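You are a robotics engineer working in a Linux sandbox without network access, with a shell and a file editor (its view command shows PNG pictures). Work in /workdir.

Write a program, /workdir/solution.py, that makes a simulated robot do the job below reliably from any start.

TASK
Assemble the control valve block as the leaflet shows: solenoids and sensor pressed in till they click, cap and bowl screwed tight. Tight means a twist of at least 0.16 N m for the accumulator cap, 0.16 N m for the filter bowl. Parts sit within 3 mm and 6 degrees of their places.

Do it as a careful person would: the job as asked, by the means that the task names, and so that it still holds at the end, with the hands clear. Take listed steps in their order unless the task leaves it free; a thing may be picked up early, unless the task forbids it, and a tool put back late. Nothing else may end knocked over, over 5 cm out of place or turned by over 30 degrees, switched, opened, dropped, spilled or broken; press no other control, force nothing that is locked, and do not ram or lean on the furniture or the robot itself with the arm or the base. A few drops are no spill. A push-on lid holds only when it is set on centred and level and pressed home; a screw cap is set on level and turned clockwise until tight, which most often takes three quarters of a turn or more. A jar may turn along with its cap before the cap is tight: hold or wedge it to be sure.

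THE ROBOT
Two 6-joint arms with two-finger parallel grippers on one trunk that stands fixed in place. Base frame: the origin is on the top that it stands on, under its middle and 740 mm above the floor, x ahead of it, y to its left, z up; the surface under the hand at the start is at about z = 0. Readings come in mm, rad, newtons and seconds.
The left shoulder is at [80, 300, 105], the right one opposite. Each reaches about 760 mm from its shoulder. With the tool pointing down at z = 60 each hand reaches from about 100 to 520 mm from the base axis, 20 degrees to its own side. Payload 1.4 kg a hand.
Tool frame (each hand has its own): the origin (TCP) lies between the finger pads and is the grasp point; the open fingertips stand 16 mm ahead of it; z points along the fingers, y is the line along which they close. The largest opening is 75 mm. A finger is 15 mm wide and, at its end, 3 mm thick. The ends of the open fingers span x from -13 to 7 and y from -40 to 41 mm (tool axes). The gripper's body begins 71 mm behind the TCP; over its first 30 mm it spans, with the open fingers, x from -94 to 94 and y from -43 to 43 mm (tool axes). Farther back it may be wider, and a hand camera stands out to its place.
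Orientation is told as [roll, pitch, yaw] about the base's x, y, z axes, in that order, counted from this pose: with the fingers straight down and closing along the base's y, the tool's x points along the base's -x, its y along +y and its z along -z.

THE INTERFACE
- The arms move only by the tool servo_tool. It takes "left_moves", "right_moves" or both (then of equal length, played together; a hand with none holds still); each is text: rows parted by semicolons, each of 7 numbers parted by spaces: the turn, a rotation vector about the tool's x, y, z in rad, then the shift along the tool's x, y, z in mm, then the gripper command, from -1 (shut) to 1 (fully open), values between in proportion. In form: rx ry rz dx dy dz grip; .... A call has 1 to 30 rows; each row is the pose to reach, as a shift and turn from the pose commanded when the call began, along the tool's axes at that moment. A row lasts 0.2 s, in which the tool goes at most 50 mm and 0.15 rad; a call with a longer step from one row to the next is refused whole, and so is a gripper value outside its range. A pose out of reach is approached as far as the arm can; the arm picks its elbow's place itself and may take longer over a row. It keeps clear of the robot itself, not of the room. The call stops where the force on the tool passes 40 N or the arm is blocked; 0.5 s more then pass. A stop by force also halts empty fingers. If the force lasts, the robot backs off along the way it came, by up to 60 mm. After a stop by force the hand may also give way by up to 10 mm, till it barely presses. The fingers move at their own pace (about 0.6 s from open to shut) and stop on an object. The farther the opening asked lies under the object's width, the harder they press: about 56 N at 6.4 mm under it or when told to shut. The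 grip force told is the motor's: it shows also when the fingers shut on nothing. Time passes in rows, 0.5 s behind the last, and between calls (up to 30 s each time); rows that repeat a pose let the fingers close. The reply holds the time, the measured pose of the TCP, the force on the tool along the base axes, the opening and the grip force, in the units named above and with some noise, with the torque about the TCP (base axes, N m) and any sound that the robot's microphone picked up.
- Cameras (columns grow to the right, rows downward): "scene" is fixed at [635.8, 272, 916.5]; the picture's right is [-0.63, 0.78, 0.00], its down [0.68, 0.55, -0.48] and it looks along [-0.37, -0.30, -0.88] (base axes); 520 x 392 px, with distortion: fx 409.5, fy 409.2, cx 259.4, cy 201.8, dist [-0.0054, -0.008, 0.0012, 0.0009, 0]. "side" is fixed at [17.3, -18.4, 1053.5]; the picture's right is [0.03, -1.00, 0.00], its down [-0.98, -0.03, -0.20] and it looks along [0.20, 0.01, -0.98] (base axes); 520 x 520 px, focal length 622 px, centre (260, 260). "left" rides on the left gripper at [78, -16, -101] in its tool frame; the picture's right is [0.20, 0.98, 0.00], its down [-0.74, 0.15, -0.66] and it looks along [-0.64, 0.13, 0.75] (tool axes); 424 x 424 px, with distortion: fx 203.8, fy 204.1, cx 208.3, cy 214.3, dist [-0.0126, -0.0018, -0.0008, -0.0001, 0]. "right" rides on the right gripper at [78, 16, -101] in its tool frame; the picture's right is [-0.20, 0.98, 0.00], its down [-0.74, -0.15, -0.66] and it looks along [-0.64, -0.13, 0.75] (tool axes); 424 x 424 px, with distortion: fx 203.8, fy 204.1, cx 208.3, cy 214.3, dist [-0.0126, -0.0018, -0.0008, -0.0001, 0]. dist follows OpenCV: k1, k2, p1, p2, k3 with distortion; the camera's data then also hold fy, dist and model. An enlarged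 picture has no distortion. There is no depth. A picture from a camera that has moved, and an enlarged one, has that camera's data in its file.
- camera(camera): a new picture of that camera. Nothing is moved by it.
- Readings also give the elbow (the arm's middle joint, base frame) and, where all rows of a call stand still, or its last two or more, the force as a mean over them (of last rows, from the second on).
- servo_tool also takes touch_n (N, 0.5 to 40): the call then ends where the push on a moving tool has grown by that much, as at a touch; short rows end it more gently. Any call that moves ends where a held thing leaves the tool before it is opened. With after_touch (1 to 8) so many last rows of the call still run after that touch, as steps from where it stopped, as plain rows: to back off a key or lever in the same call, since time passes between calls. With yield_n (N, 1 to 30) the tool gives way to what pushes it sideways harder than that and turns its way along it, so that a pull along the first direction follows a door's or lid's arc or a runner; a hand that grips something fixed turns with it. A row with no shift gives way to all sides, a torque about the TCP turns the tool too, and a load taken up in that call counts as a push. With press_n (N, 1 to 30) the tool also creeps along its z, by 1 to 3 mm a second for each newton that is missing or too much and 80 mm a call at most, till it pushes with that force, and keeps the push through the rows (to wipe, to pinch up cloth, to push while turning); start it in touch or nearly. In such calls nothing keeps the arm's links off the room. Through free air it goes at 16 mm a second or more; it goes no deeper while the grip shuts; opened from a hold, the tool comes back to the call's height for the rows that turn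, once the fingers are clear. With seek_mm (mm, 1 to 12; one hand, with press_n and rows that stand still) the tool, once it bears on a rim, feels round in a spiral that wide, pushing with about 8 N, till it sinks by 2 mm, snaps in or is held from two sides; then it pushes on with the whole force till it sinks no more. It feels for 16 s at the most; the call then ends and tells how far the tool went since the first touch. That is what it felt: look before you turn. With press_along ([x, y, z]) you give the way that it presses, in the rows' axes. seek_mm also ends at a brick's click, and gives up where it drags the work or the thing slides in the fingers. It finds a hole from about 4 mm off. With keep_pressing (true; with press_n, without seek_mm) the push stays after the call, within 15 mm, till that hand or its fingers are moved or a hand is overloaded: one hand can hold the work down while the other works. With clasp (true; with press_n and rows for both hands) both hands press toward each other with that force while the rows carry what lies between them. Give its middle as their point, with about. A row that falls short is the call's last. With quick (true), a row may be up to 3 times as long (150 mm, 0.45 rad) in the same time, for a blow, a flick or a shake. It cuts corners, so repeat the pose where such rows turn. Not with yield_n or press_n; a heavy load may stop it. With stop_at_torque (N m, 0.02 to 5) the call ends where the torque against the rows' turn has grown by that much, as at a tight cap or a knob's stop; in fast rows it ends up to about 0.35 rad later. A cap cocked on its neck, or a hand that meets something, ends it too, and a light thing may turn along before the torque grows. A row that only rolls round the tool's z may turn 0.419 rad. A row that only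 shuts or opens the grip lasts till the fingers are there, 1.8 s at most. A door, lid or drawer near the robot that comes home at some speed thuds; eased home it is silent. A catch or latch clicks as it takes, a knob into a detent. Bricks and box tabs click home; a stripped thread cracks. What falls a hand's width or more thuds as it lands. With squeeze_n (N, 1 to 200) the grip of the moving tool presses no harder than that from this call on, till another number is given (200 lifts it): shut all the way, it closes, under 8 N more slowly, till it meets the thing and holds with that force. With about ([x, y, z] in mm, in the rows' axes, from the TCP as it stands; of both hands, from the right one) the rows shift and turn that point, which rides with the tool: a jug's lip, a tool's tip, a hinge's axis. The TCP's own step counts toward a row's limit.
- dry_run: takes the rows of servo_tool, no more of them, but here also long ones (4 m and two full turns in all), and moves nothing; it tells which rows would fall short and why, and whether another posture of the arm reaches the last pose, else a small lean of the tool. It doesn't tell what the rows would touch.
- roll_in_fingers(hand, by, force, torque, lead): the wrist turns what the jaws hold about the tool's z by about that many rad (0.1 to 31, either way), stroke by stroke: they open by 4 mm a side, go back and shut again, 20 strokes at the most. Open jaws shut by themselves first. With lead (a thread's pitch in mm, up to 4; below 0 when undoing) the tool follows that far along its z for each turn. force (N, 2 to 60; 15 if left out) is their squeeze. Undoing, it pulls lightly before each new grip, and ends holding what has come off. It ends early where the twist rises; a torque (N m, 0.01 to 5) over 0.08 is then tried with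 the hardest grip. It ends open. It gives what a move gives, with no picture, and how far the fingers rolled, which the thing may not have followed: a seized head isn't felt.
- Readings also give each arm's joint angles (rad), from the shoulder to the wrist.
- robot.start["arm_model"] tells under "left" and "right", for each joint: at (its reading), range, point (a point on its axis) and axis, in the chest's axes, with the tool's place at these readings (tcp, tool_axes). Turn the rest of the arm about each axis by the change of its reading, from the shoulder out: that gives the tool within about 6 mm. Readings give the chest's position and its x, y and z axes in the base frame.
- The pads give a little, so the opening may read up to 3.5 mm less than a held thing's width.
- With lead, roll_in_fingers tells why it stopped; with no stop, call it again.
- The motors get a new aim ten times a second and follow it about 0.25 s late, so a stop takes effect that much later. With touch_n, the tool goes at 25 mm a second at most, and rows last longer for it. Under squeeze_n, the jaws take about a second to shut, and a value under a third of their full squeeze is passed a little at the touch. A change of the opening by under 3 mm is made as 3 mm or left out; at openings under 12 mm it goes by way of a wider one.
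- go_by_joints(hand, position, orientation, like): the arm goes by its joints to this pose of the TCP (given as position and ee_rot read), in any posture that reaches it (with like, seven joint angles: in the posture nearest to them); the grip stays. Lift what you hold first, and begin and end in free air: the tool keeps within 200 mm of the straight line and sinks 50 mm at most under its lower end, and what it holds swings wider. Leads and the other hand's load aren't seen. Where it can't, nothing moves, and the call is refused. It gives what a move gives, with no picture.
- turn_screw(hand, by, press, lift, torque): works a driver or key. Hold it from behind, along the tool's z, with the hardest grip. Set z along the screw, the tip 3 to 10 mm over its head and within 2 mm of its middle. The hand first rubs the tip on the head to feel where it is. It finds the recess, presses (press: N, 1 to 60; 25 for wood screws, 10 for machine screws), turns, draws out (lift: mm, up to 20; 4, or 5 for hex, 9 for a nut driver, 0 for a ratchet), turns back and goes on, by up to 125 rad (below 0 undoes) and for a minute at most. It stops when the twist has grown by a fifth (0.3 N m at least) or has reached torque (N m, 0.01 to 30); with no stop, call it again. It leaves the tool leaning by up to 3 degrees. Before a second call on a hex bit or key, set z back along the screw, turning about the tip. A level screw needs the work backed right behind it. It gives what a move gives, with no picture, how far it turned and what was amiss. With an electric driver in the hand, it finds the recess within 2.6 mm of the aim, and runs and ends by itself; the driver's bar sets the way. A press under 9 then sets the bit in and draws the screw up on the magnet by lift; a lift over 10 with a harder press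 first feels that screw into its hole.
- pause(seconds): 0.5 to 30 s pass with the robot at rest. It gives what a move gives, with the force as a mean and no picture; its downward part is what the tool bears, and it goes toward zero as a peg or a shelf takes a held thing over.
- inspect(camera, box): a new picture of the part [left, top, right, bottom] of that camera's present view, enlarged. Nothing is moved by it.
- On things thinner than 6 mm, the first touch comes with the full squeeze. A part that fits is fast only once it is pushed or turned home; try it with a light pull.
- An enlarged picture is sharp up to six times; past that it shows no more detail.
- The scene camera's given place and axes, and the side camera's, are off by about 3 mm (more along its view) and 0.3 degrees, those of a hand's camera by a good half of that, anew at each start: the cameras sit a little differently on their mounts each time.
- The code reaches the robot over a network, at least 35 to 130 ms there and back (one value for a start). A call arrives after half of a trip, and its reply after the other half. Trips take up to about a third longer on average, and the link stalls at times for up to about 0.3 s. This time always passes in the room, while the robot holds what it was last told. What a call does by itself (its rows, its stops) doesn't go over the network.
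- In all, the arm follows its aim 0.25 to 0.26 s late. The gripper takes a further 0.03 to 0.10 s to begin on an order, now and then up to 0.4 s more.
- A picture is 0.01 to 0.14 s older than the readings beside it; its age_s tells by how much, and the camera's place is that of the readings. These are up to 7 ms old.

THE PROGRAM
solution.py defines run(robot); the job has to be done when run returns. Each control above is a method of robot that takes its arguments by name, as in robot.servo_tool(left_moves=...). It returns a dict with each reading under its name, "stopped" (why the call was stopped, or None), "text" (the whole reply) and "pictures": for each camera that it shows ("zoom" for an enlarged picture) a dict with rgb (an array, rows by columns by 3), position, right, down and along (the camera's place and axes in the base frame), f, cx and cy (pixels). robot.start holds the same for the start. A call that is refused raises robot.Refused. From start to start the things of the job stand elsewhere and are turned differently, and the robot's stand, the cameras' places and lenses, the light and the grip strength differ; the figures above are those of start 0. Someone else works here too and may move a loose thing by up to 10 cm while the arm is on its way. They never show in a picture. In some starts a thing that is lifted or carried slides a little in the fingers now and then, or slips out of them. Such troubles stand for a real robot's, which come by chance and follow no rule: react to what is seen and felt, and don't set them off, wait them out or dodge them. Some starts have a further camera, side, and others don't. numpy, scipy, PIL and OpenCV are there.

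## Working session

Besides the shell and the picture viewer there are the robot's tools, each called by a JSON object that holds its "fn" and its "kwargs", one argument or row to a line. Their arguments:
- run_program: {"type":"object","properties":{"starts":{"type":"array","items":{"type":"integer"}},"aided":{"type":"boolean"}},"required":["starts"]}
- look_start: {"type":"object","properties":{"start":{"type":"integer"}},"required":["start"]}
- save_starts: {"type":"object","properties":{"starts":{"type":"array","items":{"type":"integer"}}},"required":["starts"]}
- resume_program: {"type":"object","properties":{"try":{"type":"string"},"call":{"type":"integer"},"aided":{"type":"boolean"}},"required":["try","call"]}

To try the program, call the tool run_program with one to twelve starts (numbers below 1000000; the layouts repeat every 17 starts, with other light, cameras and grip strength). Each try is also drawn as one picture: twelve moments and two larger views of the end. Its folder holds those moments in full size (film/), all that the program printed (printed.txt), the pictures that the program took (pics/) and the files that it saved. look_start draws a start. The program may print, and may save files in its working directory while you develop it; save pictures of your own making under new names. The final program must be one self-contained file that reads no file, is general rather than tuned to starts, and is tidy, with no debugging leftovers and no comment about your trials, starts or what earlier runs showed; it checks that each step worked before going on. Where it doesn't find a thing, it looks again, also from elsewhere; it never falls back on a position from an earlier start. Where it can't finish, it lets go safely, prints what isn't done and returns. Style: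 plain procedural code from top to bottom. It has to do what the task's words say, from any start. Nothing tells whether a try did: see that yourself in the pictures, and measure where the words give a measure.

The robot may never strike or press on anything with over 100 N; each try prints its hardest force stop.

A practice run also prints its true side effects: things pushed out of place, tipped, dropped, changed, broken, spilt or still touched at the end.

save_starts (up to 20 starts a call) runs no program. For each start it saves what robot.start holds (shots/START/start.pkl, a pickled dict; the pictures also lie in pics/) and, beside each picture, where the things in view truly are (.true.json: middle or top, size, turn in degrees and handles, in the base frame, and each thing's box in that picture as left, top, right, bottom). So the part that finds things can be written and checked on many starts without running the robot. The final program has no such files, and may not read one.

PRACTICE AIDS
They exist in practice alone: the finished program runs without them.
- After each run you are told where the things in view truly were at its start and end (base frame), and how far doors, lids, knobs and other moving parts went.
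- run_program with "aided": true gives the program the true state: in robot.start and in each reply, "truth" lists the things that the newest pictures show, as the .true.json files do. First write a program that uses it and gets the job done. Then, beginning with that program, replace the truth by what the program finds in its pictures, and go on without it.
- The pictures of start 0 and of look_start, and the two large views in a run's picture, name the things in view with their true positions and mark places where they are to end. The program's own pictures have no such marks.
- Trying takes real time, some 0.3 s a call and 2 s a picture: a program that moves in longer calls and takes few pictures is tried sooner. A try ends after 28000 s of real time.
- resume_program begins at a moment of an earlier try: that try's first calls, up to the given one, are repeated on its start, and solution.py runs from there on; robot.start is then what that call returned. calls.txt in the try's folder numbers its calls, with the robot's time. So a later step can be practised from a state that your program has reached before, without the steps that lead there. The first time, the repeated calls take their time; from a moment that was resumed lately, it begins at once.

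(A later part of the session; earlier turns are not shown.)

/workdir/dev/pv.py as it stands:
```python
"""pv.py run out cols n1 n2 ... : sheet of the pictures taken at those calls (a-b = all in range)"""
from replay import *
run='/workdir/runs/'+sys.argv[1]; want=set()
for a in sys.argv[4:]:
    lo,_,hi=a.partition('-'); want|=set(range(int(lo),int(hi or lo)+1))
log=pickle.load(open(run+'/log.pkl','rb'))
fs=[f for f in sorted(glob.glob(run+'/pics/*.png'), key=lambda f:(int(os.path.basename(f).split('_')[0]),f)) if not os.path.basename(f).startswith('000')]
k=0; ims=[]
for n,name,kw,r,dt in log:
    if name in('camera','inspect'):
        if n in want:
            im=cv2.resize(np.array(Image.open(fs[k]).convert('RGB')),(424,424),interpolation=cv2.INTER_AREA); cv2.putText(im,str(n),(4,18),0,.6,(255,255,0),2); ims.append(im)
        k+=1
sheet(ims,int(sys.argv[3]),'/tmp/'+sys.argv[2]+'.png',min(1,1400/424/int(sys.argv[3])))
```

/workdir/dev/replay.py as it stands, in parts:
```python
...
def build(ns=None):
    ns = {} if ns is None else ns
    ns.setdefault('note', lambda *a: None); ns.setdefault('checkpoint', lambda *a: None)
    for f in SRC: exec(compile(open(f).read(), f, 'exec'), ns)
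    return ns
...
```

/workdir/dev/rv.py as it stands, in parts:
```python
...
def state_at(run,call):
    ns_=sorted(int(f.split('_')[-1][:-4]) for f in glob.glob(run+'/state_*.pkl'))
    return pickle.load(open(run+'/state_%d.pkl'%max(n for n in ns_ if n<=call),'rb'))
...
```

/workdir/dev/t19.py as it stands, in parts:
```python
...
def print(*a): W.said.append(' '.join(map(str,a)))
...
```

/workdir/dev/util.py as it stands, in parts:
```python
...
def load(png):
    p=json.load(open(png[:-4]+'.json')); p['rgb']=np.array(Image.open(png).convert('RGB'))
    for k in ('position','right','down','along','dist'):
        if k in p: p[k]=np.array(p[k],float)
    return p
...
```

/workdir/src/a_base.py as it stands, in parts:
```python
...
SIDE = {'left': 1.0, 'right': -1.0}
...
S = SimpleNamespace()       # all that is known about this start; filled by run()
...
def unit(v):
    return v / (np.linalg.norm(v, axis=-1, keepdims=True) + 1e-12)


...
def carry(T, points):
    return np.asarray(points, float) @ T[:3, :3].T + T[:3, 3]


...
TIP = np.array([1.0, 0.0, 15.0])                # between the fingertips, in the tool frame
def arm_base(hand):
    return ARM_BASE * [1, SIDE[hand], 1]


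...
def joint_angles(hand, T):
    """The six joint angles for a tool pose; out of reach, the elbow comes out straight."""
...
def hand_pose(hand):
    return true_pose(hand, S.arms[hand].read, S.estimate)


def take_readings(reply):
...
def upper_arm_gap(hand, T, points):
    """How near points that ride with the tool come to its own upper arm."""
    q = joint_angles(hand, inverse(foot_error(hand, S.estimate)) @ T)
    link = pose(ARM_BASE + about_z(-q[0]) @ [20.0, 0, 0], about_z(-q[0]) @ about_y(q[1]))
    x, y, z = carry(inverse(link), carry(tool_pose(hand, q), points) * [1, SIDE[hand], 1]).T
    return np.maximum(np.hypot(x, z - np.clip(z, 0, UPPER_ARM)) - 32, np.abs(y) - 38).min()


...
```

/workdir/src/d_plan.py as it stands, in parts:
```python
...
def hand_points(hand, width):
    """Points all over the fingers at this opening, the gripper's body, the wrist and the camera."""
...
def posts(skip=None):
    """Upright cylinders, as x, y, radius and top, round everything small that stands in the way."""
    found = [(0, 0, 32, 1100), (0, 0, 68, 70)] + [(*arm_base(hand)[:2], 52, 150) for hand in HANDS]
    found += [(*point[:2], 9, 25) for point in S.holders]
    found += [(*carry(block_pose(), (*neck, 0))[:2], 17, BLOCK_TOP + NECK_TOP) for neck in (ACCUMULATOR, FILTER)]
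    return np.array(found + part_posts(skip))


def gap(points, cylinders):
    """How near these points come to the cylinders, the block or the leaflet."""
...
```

View /tmp/c.png

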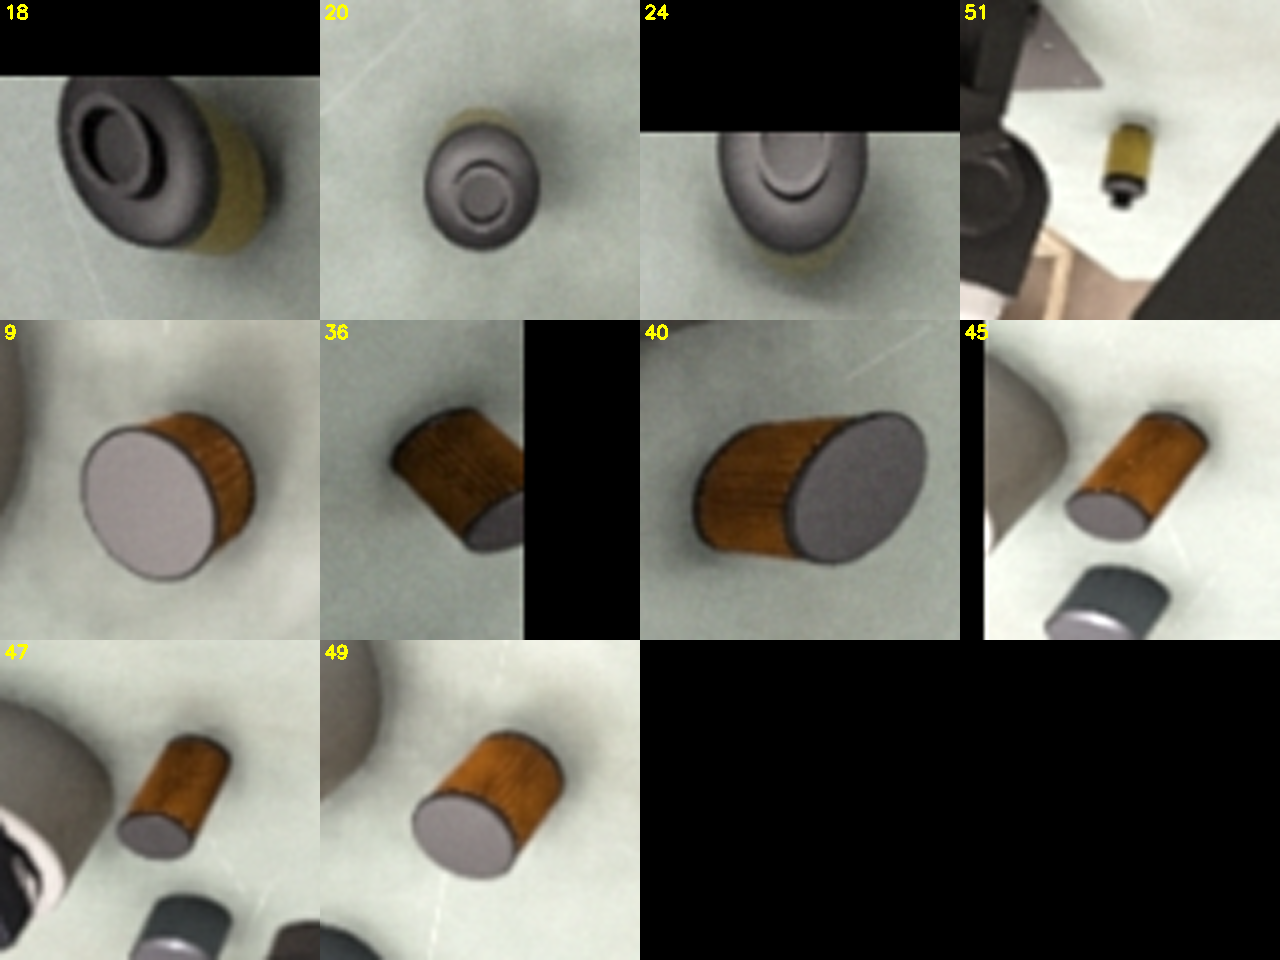

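```bash
cd /workdir; awk '$1>=845' runs/029_start63/notes.txt | cut -c1-260; cat dev/t31.py
```

```text
845 seat solenoid [-0.08 -0.12  0.15] [0.1  0.24] share 0.93 199
847 shift solenoid merit 0.57 [1.5 0.  0. ]
848 measure solenoid moved [ 0.45  0.58 -0.6 ] at [ 158.95 -433.87   25.9 ] [-0.01  0.    1.  ] share 0.92 250
850 ===== solenoid right [-0.73 -0.68  2.65  0.8   1.92  0.74] []
852 shift solenoid merit 0.00 [0. 0. 0.]
853 measure solenoid moved [0.87 1.52 0.2 ] at [ 159.82 -432.36   26.11] [-0.01  0.    1.  ] share 0.08 23
853    other [ 158.47 -438.25   20.29] [-0.25 -0.03  0.97] share 0.13 36
853 TROUBLE the solenoid is not where it was 
863 search solenoid [ 158.95 -433.87   25.9 ] 135 4
863    candidate solenoid merit 0.19 [ 112.   -512.89   14.25] [-0.56 -0.83  0.  ]
865 shift solenoid merit 0.30 [ 1.5 -1.5  0. ]
866 measure solenoid moved [ 0.44 -1.02 -0.67] at [ 113.94 -515.42   13.58] [-0.5  -0.87 -0.  ] share 0.70 213
866    other [ 113.93 -514.92   14.15] [-0.51 -0.86  0.02] share 0.77 236
868 ===== solenoid right [-1.61  0.53  1.82  1.29  1.33  0.42] [0, (array([145.  , -57.89,   0.  ]), np.float64(-1.1102230246251565e-15))]
870 shift solenoid merit 0.31 [-1.5  1.5  0. ]
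871 measure solenoid moved [ 0.07 -0.26  0.04] at [ 112.51 -514.18   13.62] [-0.51 -0.86  0.  ] share 0.84 229
872    settle [-2.83 -1.6   2.57 -0.8   0.51  0.02]
873    settle [-0.76 -0.97  1.29  0.01  0.12 -0.13]
875 shift solenoid merit 0.27 [0. 0. 0.]
876 measure solenoid moved [-0.16 -0.47  1.12] at [ 112.35 -514.65   14.74] [-0.5  -0.86  0.01] share 0.82 207
877    settle [-0.2   0.3  -0.11  0.24  0.06  0.03]
878 width 27.4
880 hold change [ 0.36  0.76 -0.55] [ 0.07 -0.2  -0.11] share 0.78 140 w 27.4
882 hold change [ 0.66 -0.87 -0.3 ] [-0.08  0.36  0.13] share 0.87 157 w 27.4
883    !! None True [] 27.4 [-0.3 -1.   8.1]
883    settle [  2.36   3.73 -11.97   1.52  -0.66   0.09]
884    !! stopped in row 4 (right hand): the force on the tool passed its limit at 55 N (the readings are from after the stop) (hand on the robot's body); the commanded pose is now the measured one True [] 27.4 [ 0.6 -0.6  0. ]
884 TROUBLE the right hand was stopped 
888 hold change [-0.24 -0.54  0.26] [-0.    0.04  0.  ] share 0.86 155 w 27.4
889    settle [-4.61 -6.38 -2.17 -1.72  1.72  0.32]
890 TROUBLE the right hand is held up 
894 hold change [0.07 0.21 0.12] [ 0.04 -0.07 -0.07] share 0.88 159 w 27.4
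895    !! None True [] 27.4 [-0.7 -5.5 21.2]
895    settle [  2.52   1.15 -14.67  -0.04  -0.66  -0.33]
896    !! stopped in row 3 (right hand): the force on the tool passed its limit at 54 N (the readings are from after the stop) (hand on the robot's body); the commanded pose is now the measured one True [] 27.4 [ 0.6 -0.5  0.6]
896 TROUBLE the right hand was stopped 
900 hold change [0.18 0.28 0.1 ] [-0.04 -0.01  0.06] share 0.89 161 w 27.4
901    settle [-4.59 -5.89 -2.72 -1.93  1.61  0.56]
902 TROUBLE the right hand is held up 
902    lower [0. 0. 0.] lag 0.0 [ 1.9  2.2 -1.1]
903    lower [ 0.35  0.27 -1.46] lag 2.5 [0.7 1.9 0.2]
904    lower [ 0.14  0.81 -6.33] lag 1.7 [ 0.   0.2 -0.2]
905    lower [ 1.23  0.69 -9.35] lag 2.6 [0.4 0.6 0.4]
906    lower [  0.4    1.11 -12.53] lag 3.5 [0.9 0.4 0.4]
907    lower [  1.13   0.68 -16.57] lag 3.4 [0.9 1.1 0.2]
908    lower [  1.22   0.79 -20.08] lag 3.9 [0.4 0.6 1.6]
909    lower [  0.36   1.68 -21.22] lag 6.8 [-0.6 -0.9  0.9]
from rv import *
ns=build(); globals().update(ns)
run='/workdir/runs/026_start57'
V=views_at(ns,run,[13,18],state_at(run,21))
ims=[np.clip(v.rgb,0,255).astype(np.uint8) for v in V.values()]
sheet(ims,2,'/tmp/a.png',1.5)
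np.set_printoptions(precision=1,suppress=True,linewidth=200)
log=pickle.load(open(run+'/log.pkl','rb'))
for n,name,kw,d,dt in log:
    if n in (17,20):
        take_readings(d); T=hand_pose('right'); P=carry(T,hand_points('right',32)); cyl=posts()
        print(n,carry(T,TIP),block_pose()[:3,3])
        g=np.array([gap(p[None],cyl) for p in P]); 
        for i in np.argsort(g)[:8]: print('  ',hand_points('right',32)[i],P[i],g[i])
        i=np.argsort(P[:,2]+1000*(np.linalg.norm(hand_points('right',32),axis=1)<60))[:3]; print(P[i],hand_points('right',32)[i])
        print(carry(T,[(-94,-44,-62),(-94,44,-62),(101,17,-100)]))
```

View /workdir/runs/029_start63/film.png

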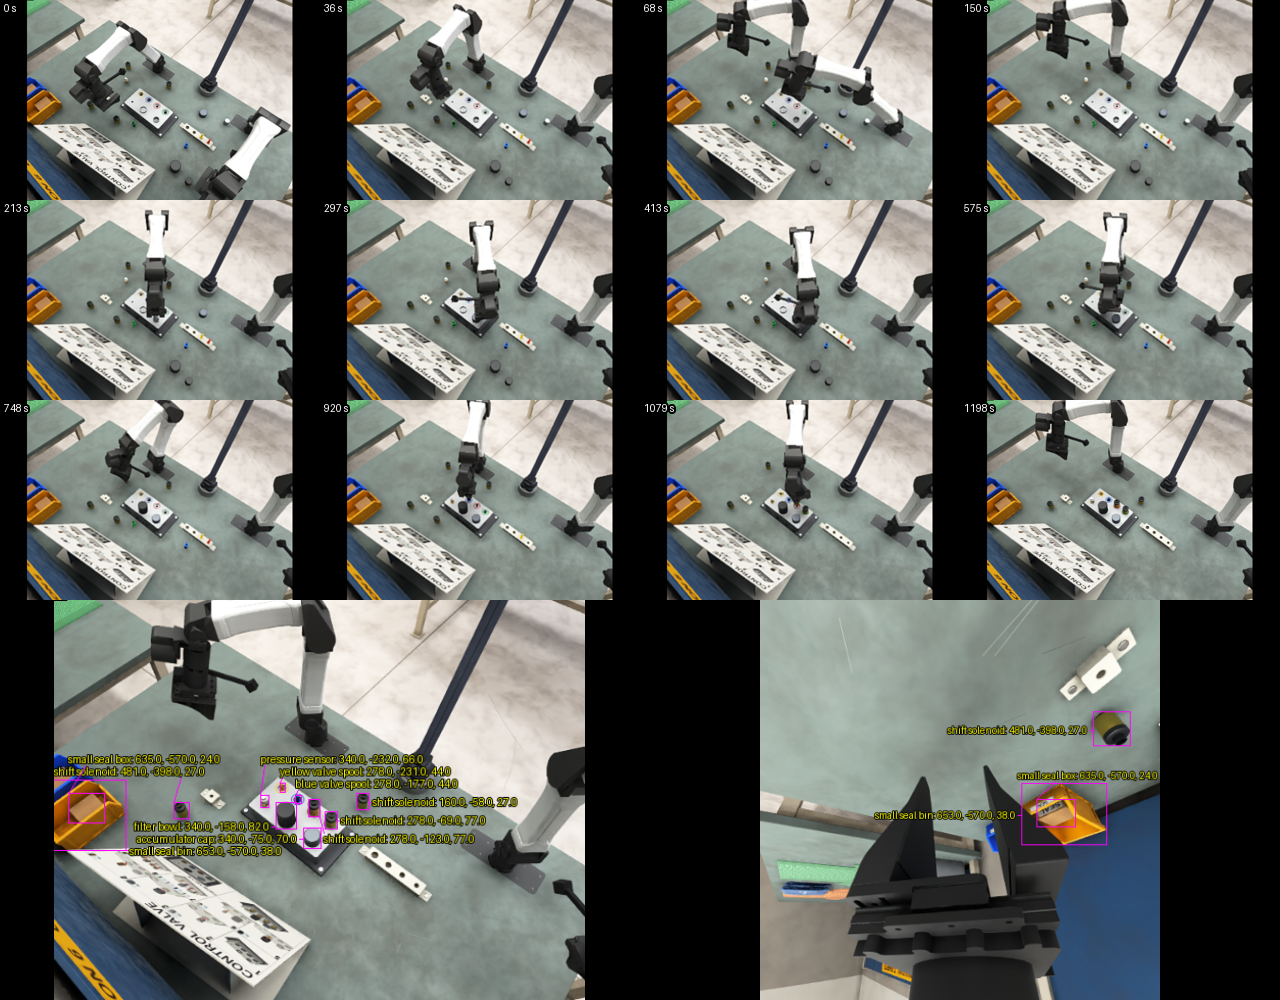

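```bash
cd /workdir/dev; python3 pv.py 029_start63 a 3 847-866; python3 - <<'E'
import pickle
for run,a,b in (('029_start63',845,856),('029_start52',690,700)):
    log=pickle.load(open('/workdir/runs/%s/log.pkl'%run,'rb'))
    for n,name,kw,d,dt in log:
        if a<=n<=b:
            print(n,name,{k:(len(v.split(';')) if isinstance(v,str) and 'moves' in k else v) for k,v in kw.items()}, d.get('t'), d.get('right_position'), d.get('right_ee_rot'), d.get('right_grip_width'), d.get('right_contact_force'))
E
awk '$1>=688 && $1<=716' ../runs/029_start52/notes.txt | cut -c1-200; cat ../runs/029_start63/printed.txt
```

```text
845 inspect {'camera': 'right', 'box': [151, 85, 260, 194]} None None None None None
846 servo_tool {'right_moves': 17} 1100.1 [136.7, -443.1, 159.4] [-0.017, -0.377, -0.948] 0.0 [0.5, -0.4, 1.5]
847 camera {'camera': 'right'} None None None None None
848 inspect {'camera': 'right', 'box': [177, 74, 257, 155]} None None None None None
849 servo_tool {'right_moves': 2} 1101.7 [136.1, -442.7, 158.8] [-0.014, -0.377, -0.955] 41.4 [0.2, -0.3, 0.6]
850 dry_run {'right_moves': 23} None None None None None
851 servo_tool {'right_moves': 7} 1103.7 [170.5, -440.4, 102.4] [0.072, -0.548, -1.579] 41.4 [0.7, -0.6, 0.8]
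852 camera {'camera': 'right'} None None None None None
853 inspect {'camera': 'right', 'box': [141, 77, 248, 184]} None None None None None
854 servo_tool {'right_moves': 1} 1104.9 [173.5, -438.4, 101.6] [0.083, -0.536, -1.585] 41.4 [-0.2, -0.4, 0.2]
855 servo_tool {'right_moves': 5} 1106.4 [176.2, -438.3, 148.2] [0.093, -0.529, -1.594] 41.4 [0.0, 2.0, -0.8]
856 servo_tool {'right_moves': 7} 1108.6 [192.5, -438.9, 152.5] [0.056, 0.051, -2.058] 0.0 [0.8, 0.0, 0.7]
690 inspect {'camera': 'left', 'box': [155, 82, 267, 194]} None None None None None
691 servo_tool {'left_moves': 15} 941.3 [253.2, -482.1, 168.1] [0.011, -0.33, -0.78] 16.6 [0.3, -0.5, 0.6]
692 servo_tool {'right_moves': 16} 945.1 [134.3, -66.4, 156.0] [0.033, -0.34, 1.274] 0.0 [1.2, -0.4, 0.2]
693 camera {'camera': 'right'} None None None None None
694 inspect {'camera': 'right', 'box': [180, 76, 261, 157]} None None None None None
695 servo_tool {'right_moves': 2} 946.6 [134.4, -66.6, 156.1] [0.031, -0.34, 1.279] 41.8 [0.4, 0.5, 0.5]
696 dry_run {'right_moves': 19} None None None None None
697 servo_tool {'right_moves': 3} 947.8 [123.1, -40.7, 101.2] [0.037, -0.419, 1.279] 41.8 [0.8, 0.5, 1.1]
698 camera {'camera': 'right'} None None None None None
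699 inspect {'camera': 'right', 'box': [149, 79, 256, 185]} None None None None None
700 servo_tool {'right_moves': 1} 949.0 [123.6, -41.1, 101.0] [0.037, -0.419, 1.279] 41.8 [0.4, -0.5, -0.2]
690 seat solenoid [ 0.36 -0.43 -0.43] [-0.06 -0.05] share 0.92 224
693 shift solenoid merit 0.53 [0. 0. 0.]
694 measure solenoid moved [-0.16  0.29 -0.63] at [126.84 -44.52  25.87] [ 0. -0.  1.] share 0.94 253
696 ===== solenoid right [ 1.31 -0.16  2.34  0.59  1.57 -0.  ] []
698 shift solenoid merit 0.02 [ 0. -0.  0.]
699 measure solenoid moved [0. 0. 0.] at [126.84 -44.52  25.87] [ 0. -0.  1.] share 0.00 0
699    other [126.84 -44.52  25.87] [ 0.   -0.2   0.98] share 0.00 0
699 TROUBLE the solenoid is not where it was 
710 search solenoid [126.84 -44.52  25.87] 135 4
710    candidate solenoid merit 0.23 [76.   29.95 14.25] [ 0.56 -0.83  0.  ]
712 shift solenoid merit 0.33 [-3.  0.  0.]
713 measure solenoid moved [ 0.19 -0.05 -0.65] at [73.19 29.89 13.6 ] [ 0.59 -0.8   0.01] share 0.81 245
713 TROUBLE the solenoid cannot be reached 
Trouble: the solenoid is not where it was
Trouble: the right hand was stopped
Trouble: the right hand is held up
Trouble: the right hand was stopped
Trouble: the right hand is held up
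Not done: solenoid, solenoid
```

View /tmp/a.png

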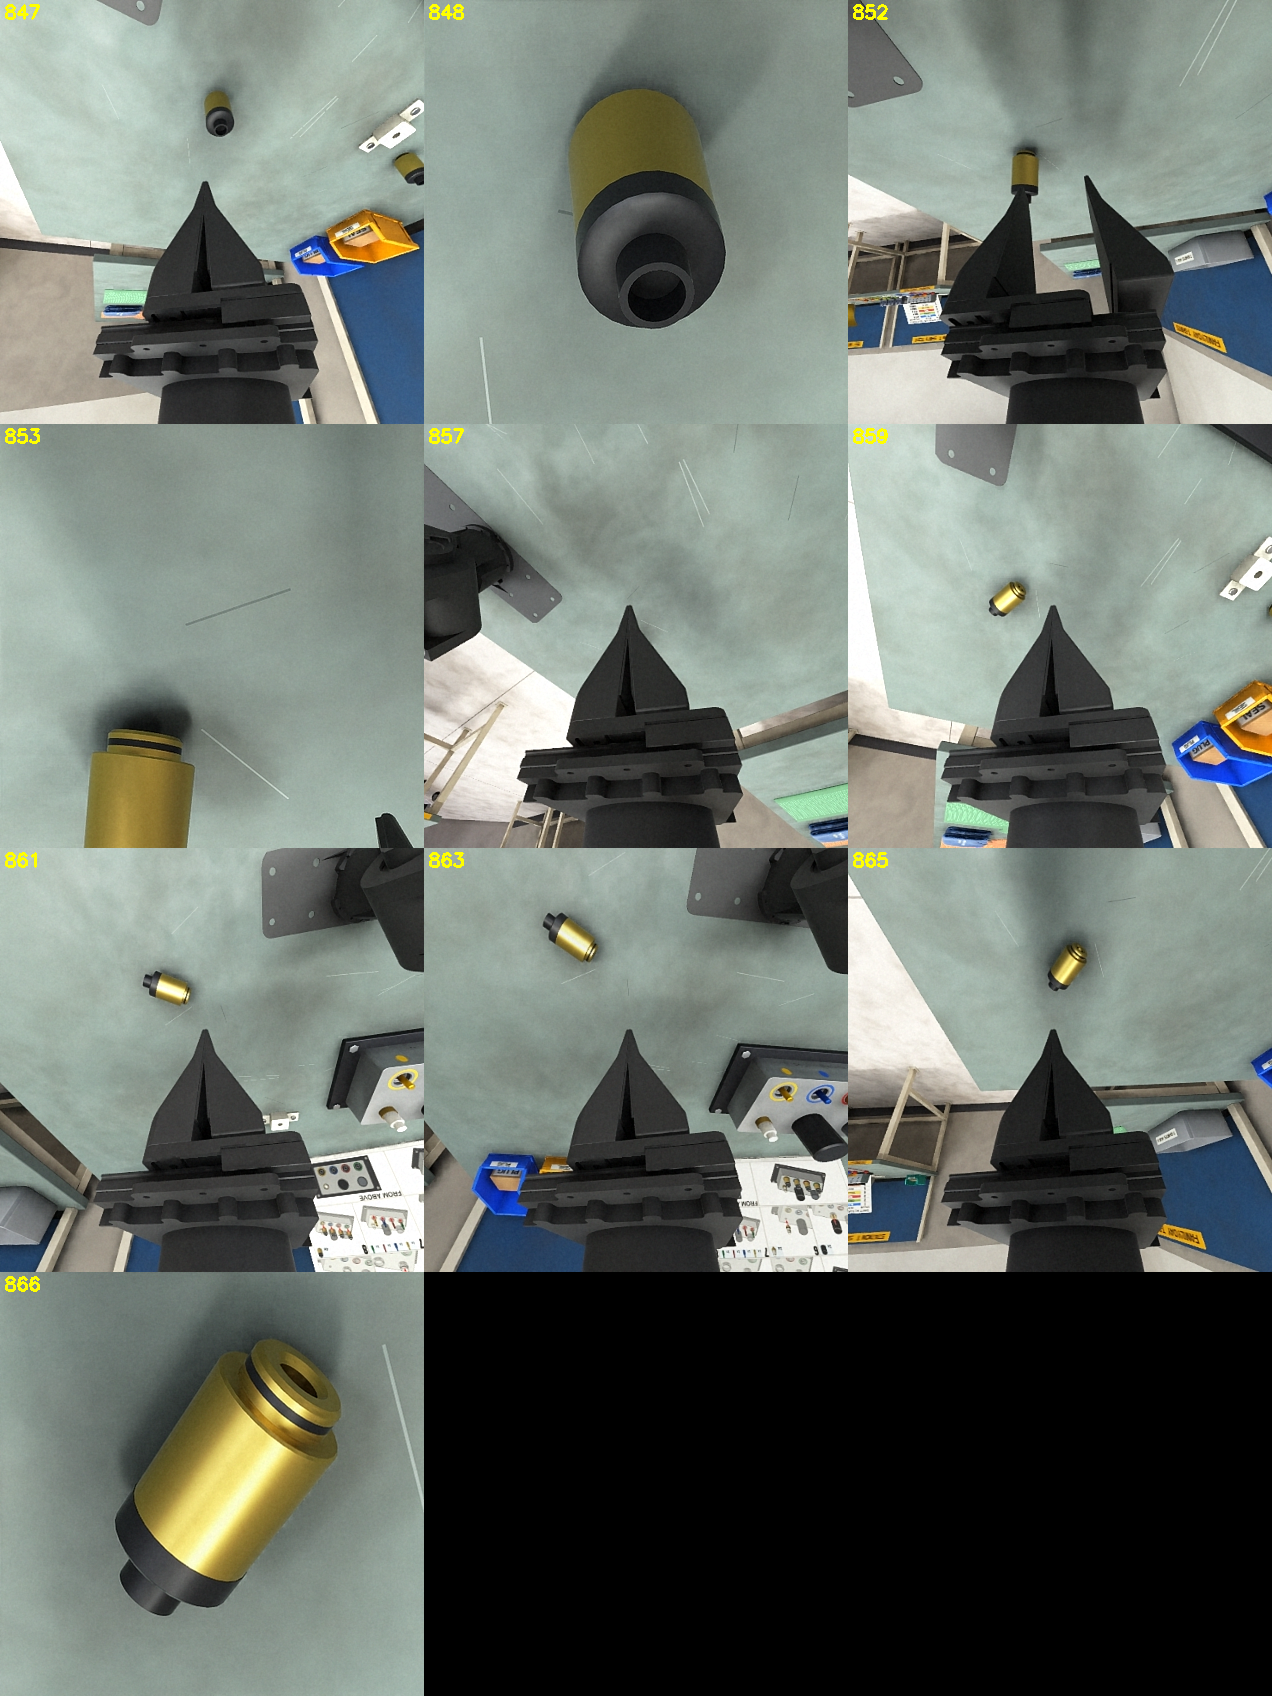

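```bash
cd /workdir/dev; cat > t35.py <<'E'
"""t35.py run calls.. : pose, joints, force line at calls"""
from rv import *
ns=build(); globals().update(ns)
run='/workdir/runs/'+sys.argv[1]; hand=sys.argv[2]; calls=list(map(int,sys.argv[3:]))
vars(S).update(state_at(run,max(calls)))
np.set_printoptions(precision=2,suppress=True,linewidth=200)
log=pickle.load(open(run+'/log.pkl','rb'))
for n,name,kw,d,dt in log:
    if n in calls and 'left_position' in d:
        take_readings(d); T=hand_pose(hand); arm=S.arms[hand]; hp=hand_points(hand,round(arm.width)); P=carry(T,hp); cyl=posts()
        q=joint_angles(hand,arm.read)
        print(n,'tip',carry(T,TIP),'z',T[:3,2],'x',T[:3,0],'q',q,'F',arm.force,'M',arm.torque,'own %.1f'%upper_arm_gap(hand,T,hp), d['stopped'])
        F,M=arm.force,arm.torque*1000
        r=np.cross(F,M)/(F@F); print('    line through',T[:3,3]+r,'tool',r@T[:3,:3],'dir tool',unit(F)@T[:3,:3],'dir',unit(F))
        g=np.array([gap(p[None],cyl) for p in P])
        for i in np.argsort(g)[:2]: print('    near',hp[i],P[i],g[i])
        i=np.argmin(np.hypot(*P[:,:2].T)); print('    pole',hp[i],P[i],np.hypot(*P[i,:2]))
        cam=carry(T,(78,16*-SIDE[hand],-101)); print('    camera',cam,'from base',cam-arm_base(hand), 'elbow',d[hand+'_elbow'])
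E
python3 t35.py 029_start63 right 881 883 884 889 890 895 896; awk '$1>=478 && $1<=545' ../runs/029_start74/notes.txt | cut -c1-200; python3 t35.py 029_start74 right 490 491 492 493 509 510 511
```

```text
881 tip [143.31 -61.38  56.38] z [ 0.26  0.74 -0.62] x [-0.21 -0.59 -0.78] q [ 1.25 -0.82  2.74  0.23  1.58  0.04] F [-1.1  1.1  1.1] M [-0.06  0.04 -0.06] own 37.9 None
    line through [ 109.29 -108.24   72.54] tool [ 22.84  16.41 -38.55] dir tool [-0.67  0.74 -0.08] dir [-0.58  0.58  0.58]
    near [-94. -44. -85.] [178.42 -94.38 192.9 ] 30.0
    near [-94. -44. -62.] [184.44 -77.38 178.62] 30.0
    pole [-94.  44. -62.] [101.49 -47.98 178.7 ] 112.26235328878757
    camera [  81.87 -186.8    68.1 ] from base [ 21.87 113.2  -36.9 ] elbow [5.1, -462.9, 285.9]
883 tip [142.54 -61.89  54.77] z [ 0.26  0.74 -0.62] x [-0.21 -0.59 -0.78] q [ 1.25 -0.82  2.74  0.23  1.58  0.04] F [-0.3 -1.   8.1] M [-1.33  0.59  0.04] own 38.1 None
    line through [  66.61 -233.74   42.28] tool [ 127.16   14.41 -124.03] dir tool [-0.7  -0.   -0.72] dir [-0.04 -0.12  0.99]
    near [-94. -44. -85.] [177.85 -94.89 191.25] 30.0
    near [-94. -44. -62.] [183.82 -77.88 176.96] 30.0
    pole [-94.  44. -62.] [100.83 -48.6  177.14] 111.93211368604543
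    camera [  81.32 -187.41   66.51] from base [ 21.32 112.59 -38.49] elbow [4.9, -463.8, 284.9]
884 tip [136.83 -72.73  46.21] z [ 0.23  0.71 -0.67] x [-0.24 -0.63 -0.74] q [ 1.23 -0.82  2.74  0.3   1.54  0.04] F [ 0.6 -0.6  0. ] M [-0.02  0.01  0.03] own 26.2 stopped in row 4 (right hand): the force on the tool passed its limit at 55 N (the readings are from after the stop) (hand on the robot's body); the commanded pose is now the measured one
    line through [ 108.68 -107.73   48.65] tool [ 27.78  15.24 -17.77] dir tool [ 0.27 -0.9  -0.34] dir [ 0.71 -0.71  0.  ]
    near [ 101.   -3. -122.] [  85.04 -233.35   63.45] 19.198718906194827
    near [ 101.   17. -122.] [  66.14 -226.82   64.  ] 21.434469793841785
    pole [-94.  44. -62.] [100.49 -53.49 169.5 ] 113.83986840513846
    camera [  77.28 -197.88   67.02] from base [ 17.28 102.12 -37.98] elbow [1.9, -462.1, 286.1]
889 tip [149.96 -51.25  45.72] z [ 0.29  0.77 -0.57] x [-0.18 -0.54 -0.82] q [ 1.25 -0.8   2.83  0.06  1.6   0.02] F [ 0.1 -0.3 -1.7] M [0.04 0.03 0.05] own 60.0 None
    line through [157.86 -86.72  60.05] tool [  6.88 -19.65 -18.24] dir tool [ 0.89 -0.09  0.44] dir [ 0.06 -0.17 -0.98]
    near [-94. -44. -85.] [179.4  -92.21 181.43] 30.0
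    near [-94. -44. -62.] [186.01 -74.44 168.41] 30.0
    pole [-94.  44. -62.] [103.17 -44.8  166.79] 112.4770414398816
    camera [  87.95 -176.92   47.63] from base [ 27.95 123.08 -57.37] elbow [7.0, -459.9, 289.1]
890 tip [147.89 -51.34  52.15] z [ 0.28  0.78 -0.56] x [-0.19 -0.53 -0.83] q [ 1.25 -0.82  2.81  0.09  1.59  0.03] F [ 1.7  0.6 -1.7] M [0.01 0.   0.01] own 56.2 None
    line through [144.86 -68.03  60.42] tool [ 3.56 -2.78 -3.49] dir tool [ 0.31 -0.56  0.77] dir [ 0.69  0.24 -0.69]
    near [-94. -44. -85.] [179.09 -93.67 187.04] 30.0
    near [-94. -44. -62.] [185.53 -75.76 174.12] 30.0
    pole [-94.  44. -62.] [102.65 -46.18 173.87] 112.55773428011442
    camera [  86.01 -177.08   53.55] from base [ 26.01 122.92 -51.45] elbow [4.9, -462.9, 286.0]
895 tip [142.31 -59.02  57.85] z [ 0.25  0.76 -0.6 ] x [-0.2  -0.57 -0.8 ] q [ 1.24 -0.83  2.75  0.21  1.56  0.04] F [-0.7 -5.5 21.2] M [-3.36  1.38  0.23] own 40.6 None
    line through [  75.14 -217.82   27.17] tool [ 129.03   11.41 -103.96] dir tool [-0.62 -0.04 -0.78] dir [-0.03 -0.25  0.97]
    near [-94. -44. -85.] [177.9  -95.41 193.38] 30.0
    near [-94. -44. -62.] [183.74 -77.98 179.56] 30.0
    pole [-94.  44. -62.] [100.55 -49.31 180.53] 111.98900478618745
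    camera [  81.98 -185.23   66.22] from base [ 21.98 114.77 -38.78] elbow [3.1, -466.0, 283.0]
896 tip [138.41 -68.1   50.53] z [ 0.24  0.73 -0.65] x [-0.23 -0.61 -0.76] q [ 1.23 -0.82  2.74  0.27  1.55  0.04] F [ 0.6 -0.5  0.6] M [-0.03 -0.03  0.02] own 30.7 stopped in row 3 (right hand): the force on the tool passed its limit at 54 N (the readings are from after the stop) (hand on the robot's body); the commanded pose is now the measured one
    line through [ 143.36 -109.31   26.96] tool [ 42.79 -18.68   1.49] dir tool [-0.3  -0.73 -0.62] dir [ 0.61 -0.51  0.61]
    near [ 101.   -3. -122.] [  86.18 -229.03   62.76] 23.64083356607452
    near [ 101.   17. -122.] [  67.28 -222.49   63.21] 25.8481426598089
    pole [-94.  44. -62.] [100.37 -52.08 173.76] 113.07943831668486
    camera [  78.42 -193.66   67.16] from base [ 18.42 106.34 -37.84] elbow [2.8, -464.0, 283.8]
479    dry 18 9 right hand would fall short: row 19 (row 19: the arm would meet the robot's body; short by 3.0 mm and 0.0 rad; another posture of the arm reaches the last pose)
480    dry 18 9 right hand would fall short: row 18, 19, 20, 21, 24, 25, 26 (row 18: the arm would meet the robot's body; short by 16.0 mm and 0.017 rad; another posture of the arm reaches the last po
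481    dry 18 9 right hand would fall short: row 18, 19, 20, 21, 22, 23, 24, 25, 26, 27 (row 18: the arm would meet the robot's body; short by 6.0 mm and 0.017 rad; no clear posture reaches the last p
482    dry 18 9 right hand would fall short: row 19, 20, 21, 22, 23, 24, 25, 26, 27 (row 19: the arm would meet the robot's body; short by 20.0 mm and 0.035 rad; no clear posture reaches the last pose
483 ===== sensor right [-0.06 -0.19  2.51  1.18  1.38  0.48] [0, (array([ 320.  , -463.85,    0.  ]), np.float64(-1.2000000000000004))]
485 shift sensor merit 0.47 [-1.5  0.   0. ]
486 measure sensor moved [-0.17 -0.35  0.71] at [ 128.85 -249.32   22.83] [ 0. -0.  1.] share 0.92 183
487    settle [-1.26  1.14 -0.84  0.4   0.05 -0.17]
488    settle [-1.23 -0.61  0.84 -0.4   0.53  0.34]
489    !! None True [] 31.9 [0.1 0.6 0.4]
490 shift sensor merit 0.53 [0. 0. 0.]
491 measure sensor moved [ 0.53  0.18 -0.11] at [ 129.38 -249.13   22.72] [ 0.01 -0.    1.  ] share 0.95 188
492    !! None True [] 31.9 [1.1 1.2 1. ]
492    settle [ -1.54  -0.16 -20.8   -0.43   0.8    0.29]
493    !! None True [] 31.9 [0.5 1.4 0.8]
493 TROUBLE the right hand is held up 
495    !! None True [] 31.9 [1.1 0.1 0.2]
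498 shift sensor merit 0.42 [0. 0. 0.]
499 measure sensor moved [-0.02 -0.29 -0.32] at [ 129.37 -249.43   22.4 ] [0. 0. 1.] share 0.97 211
501    dry 18 9 right hand would fall short: row 18 (row 18: the arm would meet the robot's body; short by 4.0 mm and 0.017 rad; another posture of the arm reaches the last pose)
501 ===== sensor right [ 0.12 -0.12  2.46  1.19  1.42  0.36] [0, (array([ 320.  , -463.84,    0.  ]), np.float64(-1.2000000000000004))]
503 shift sensor merit 0.53 [0. 0. 0.]
504 measure sensor moved [-0.55 -0.19 -0.  ] at [ 128.82 -249.61   22.4 ] [0. 0. 1.] share 0.92 184
505    settle [-1.25 -1.26 -4.48 -0.65  0.33 -0.34]
506    settle [-0.63 -0.97  0.54 -0.08  0.3  -0.1 ]
508 shift sensor merit 0.60 [1.5 0.  0. ]
509 measure sensor moved [-0.33  0.32  0.14] at [ 129.99 -249.29   22.53] [0. 0. 1.] share 0.94 183
510    settle [ 1.52  0.01 -4.81  0.08 -0.09 -0.01]
511 TROUBLE the right hand is held up 
516 shift sensor merit 0.41 [0.  1.5 0. ]
517 measure sensor moved [ 0.1  -1.08 -0.24] at [ 130.09 -248.87   22.29] [0. 0. 1.] share 0.96 210
519 ===== sensor right [-0.05 -0.19  2.51  1.18  1.38  0.48] [0, (array([ 320.  , -463.84,    0.  ]), np.float64(-1.2000000000000004))]
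521 shift sensor merit 0.55 [-1.5  0.   0. ]
522 measure sensor moved [ 0.33 -0.37  0.16] at [ 128.92 -249.24   22.45] [0. 0. 1.] share 0.90 179
523    settle [-2.14  0.27  5.04  0.28 -0.13  0.12]
524    settle [-1.12 -0.08  0.96 -0.25  0.49 -0.03]
525    !! None True [] 31.9 [-0.2  0.7  0.7]
526 shift sensor merit 0.52 [0. 0. 0.]
527 measure sensor moved [0.72 0.11 0.09] at [ 129.64 -249.13   22.54] [ 0.01 -0.    1.  ] share 0.90 179
528    settle [ 1.65 -0.98  0.45 -0.07 -0.65 -0.21]
529    settle [ 0.57 -0.02 -0.2   0.1   0.23  0.36]
530 width 16.6
532 hold change [ 0.01 -0.17 -0.41] [0.24 0.26 0.1 ] share 0.91 100 w 16.4
534 hold change [ 0.41 -0.89  0.37] [-0.02  0.19 -0.01] share 0.92 98 w 16.4
535    settle [-0.69 -0.11  1.91  0.12 -0.22 -0.13]
535    lower [ 0.69  0.11 -1.91] lag 0.0 [0.1 0.1 0.5]
536    lower [-0.58  0.77 -5.51] lag 0.4 [ 0.9 -0.2 -0.2]
537    lower [-0.33  0.13 -7.4 ] lag 2.5 [ 0.4 -0.3 -0.4]
538    lower [  0.61  -1.09 -11.27] lag 2.6 [-0.3  0.5  1.2]
539    lower [  0.82  -0.7  -11.39] lag 6.5 [ 0.2 -0.7  4. ]
539 set down [ 320.   -464.97    0.58] [0.   0.01 1.  ]
544 shift sensor merit 0.58 [0.  1.5 0. ]
545 measure sensor moved [-0.77 -0.17 -0.07] at [ 319.24 -463.49   21.93] [-0. -0.  1.] share 0.96 195
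492 tip [ 131.16 -248.81   45.43] z [-0.32  0.22 -0.92] x [-0.77  0.5   0.39] q [-0.06 -0.15  2.39  1.36  1.37  0.44] F [1.1 1.2 1. ] M [-0.01 -0.02  0.  ] own 27.4 None
    line through [ 142.18 -255.36   56.14] tool [-6.67  0.67  0.18] dir tool [ 0.07  0.85 -0.53] dir [0.58 0.63 0.52]
    near [  1. -16.  16.] [ 122.09 -261.98   44.32] 4.5321924370716875
    near [ -1.27 -16.    11.  ] [ 125.44 -264.22   48.05] 5.175172524817844
    pole [101.  37. -87.] [ 106.35 -190.31  178.61] 218.00761177529066
    camera [ 117.12 -222.49  182.37] from base [57.12 77.51 77.37] elbow [39.9, -299.0, 365.9]
493 tip [ 131.16 -248.81   45.33] z [-0.32  0.22 -0.92] x [-0.77  0.5   0.39] q [-0.06 -0.15  2.39  1.36  1.37  0.44] F [0.5 1.4 0.8] M [-0.01  0.05  0.  ] own 27.4 None
    line through [ 122.67 -255.43   72.46] tool [14.76 -9.86 -8.78] dir tool [ 0.37  0.86 -0.35] dir [0.3  0.83 0.47]
    near [  1. -16.  16.] [ 122.1  -261.98   44.22] 4.5321416912561965
    near [ -1.27 -16.    11.  ] [ 125.44 -264.22   47.95] 5.1756444080332304
    pole [101.  37. -87.] [ 106.35 -190.31  178.51] 218.00928899410602
    camera [ 117.12 -222.49  182.27] from base [57.12 77.51 77.27] elbow [39.9, -299.0, 365.9]
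510 tip [ 128.46 -249.32   29.35] z [-0.38  0.1  -0.92] x [-0.89  0.25  0.39] q [ 0.11 -0.05  2.37  1.3   1.43  0.31] F [0.1 0.7 5.6] M [-0.29 -0.56  0.13] own 15.2 None
    line through [ 236.34 -302.46   47.35] tool [-100.53  -22.54  -48.01] dir tool [ 0.41  0.12 -0.91] dir [0.02 0.12 0.99]
    near [ 7. 16. -2.] [ 133.89 -234.13   47.26] 5.085440535848971
    near [ 1. 16. 16.] [ 132.34 -233.8    28.35] 5.114170756978599
    pole [101.  37. -87.] [  88.65 -199.27  162.33] 218.10001697946373
    camera [ 108.75 -226.6   166.23] from base [48.75 73.4  61.23] elbow [68.0, -298.9, 369.1]
511 tip [ 129.78 -248.71   29.56] z [-0.39  0.1  -0.92] x [-0.88  0.25  0.4 ] q [ 0.11 -0.03  2.36  1.31  1.43  0.32] F [-0.5  1.  10.3] M [-0.51 -1.11  0.08] own 16.3 None
    line through [ 243.73 -299.01   52.83] tool [-102.81  -17.79  -55.45] dir tool [ 0.46  0.07 -0.88] dir [-0.05  0.1   0.99]
    near [  7. -16.  -2.] [ 126.75 -264.27   47.72] 4.885170406532902
    near [  7. -16.   5.] [ 124.03 -263.58   41.31] 5.056453985440276
    pole [101.  37. -87.] [  91.23 -197.86  162.61] 217.8844060032752
    camera [ 111.23 -225.27  166.48] from base [51.23 74.73 61.48] elbow [71.2, -299.0, 368.9]
```

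```bash
cd /workdir/dev; python3 pv.py 029_start63 a 3 879-882 887 888; python3 pv.py 029_start52 b 3 693 698 712 713 704 706; python3 -c "
from PIL import Image
a=Image.open('/tmp/a.png');b=Image.open('/tmp/b.png');c=Image.new('RGB',(max(a.width,b.width),a.height+b.height));c.paste(a,(0,0));c.paste(b,(0,a.height));c.save('/tmp/c.png')"
```

```text
(no output)
```

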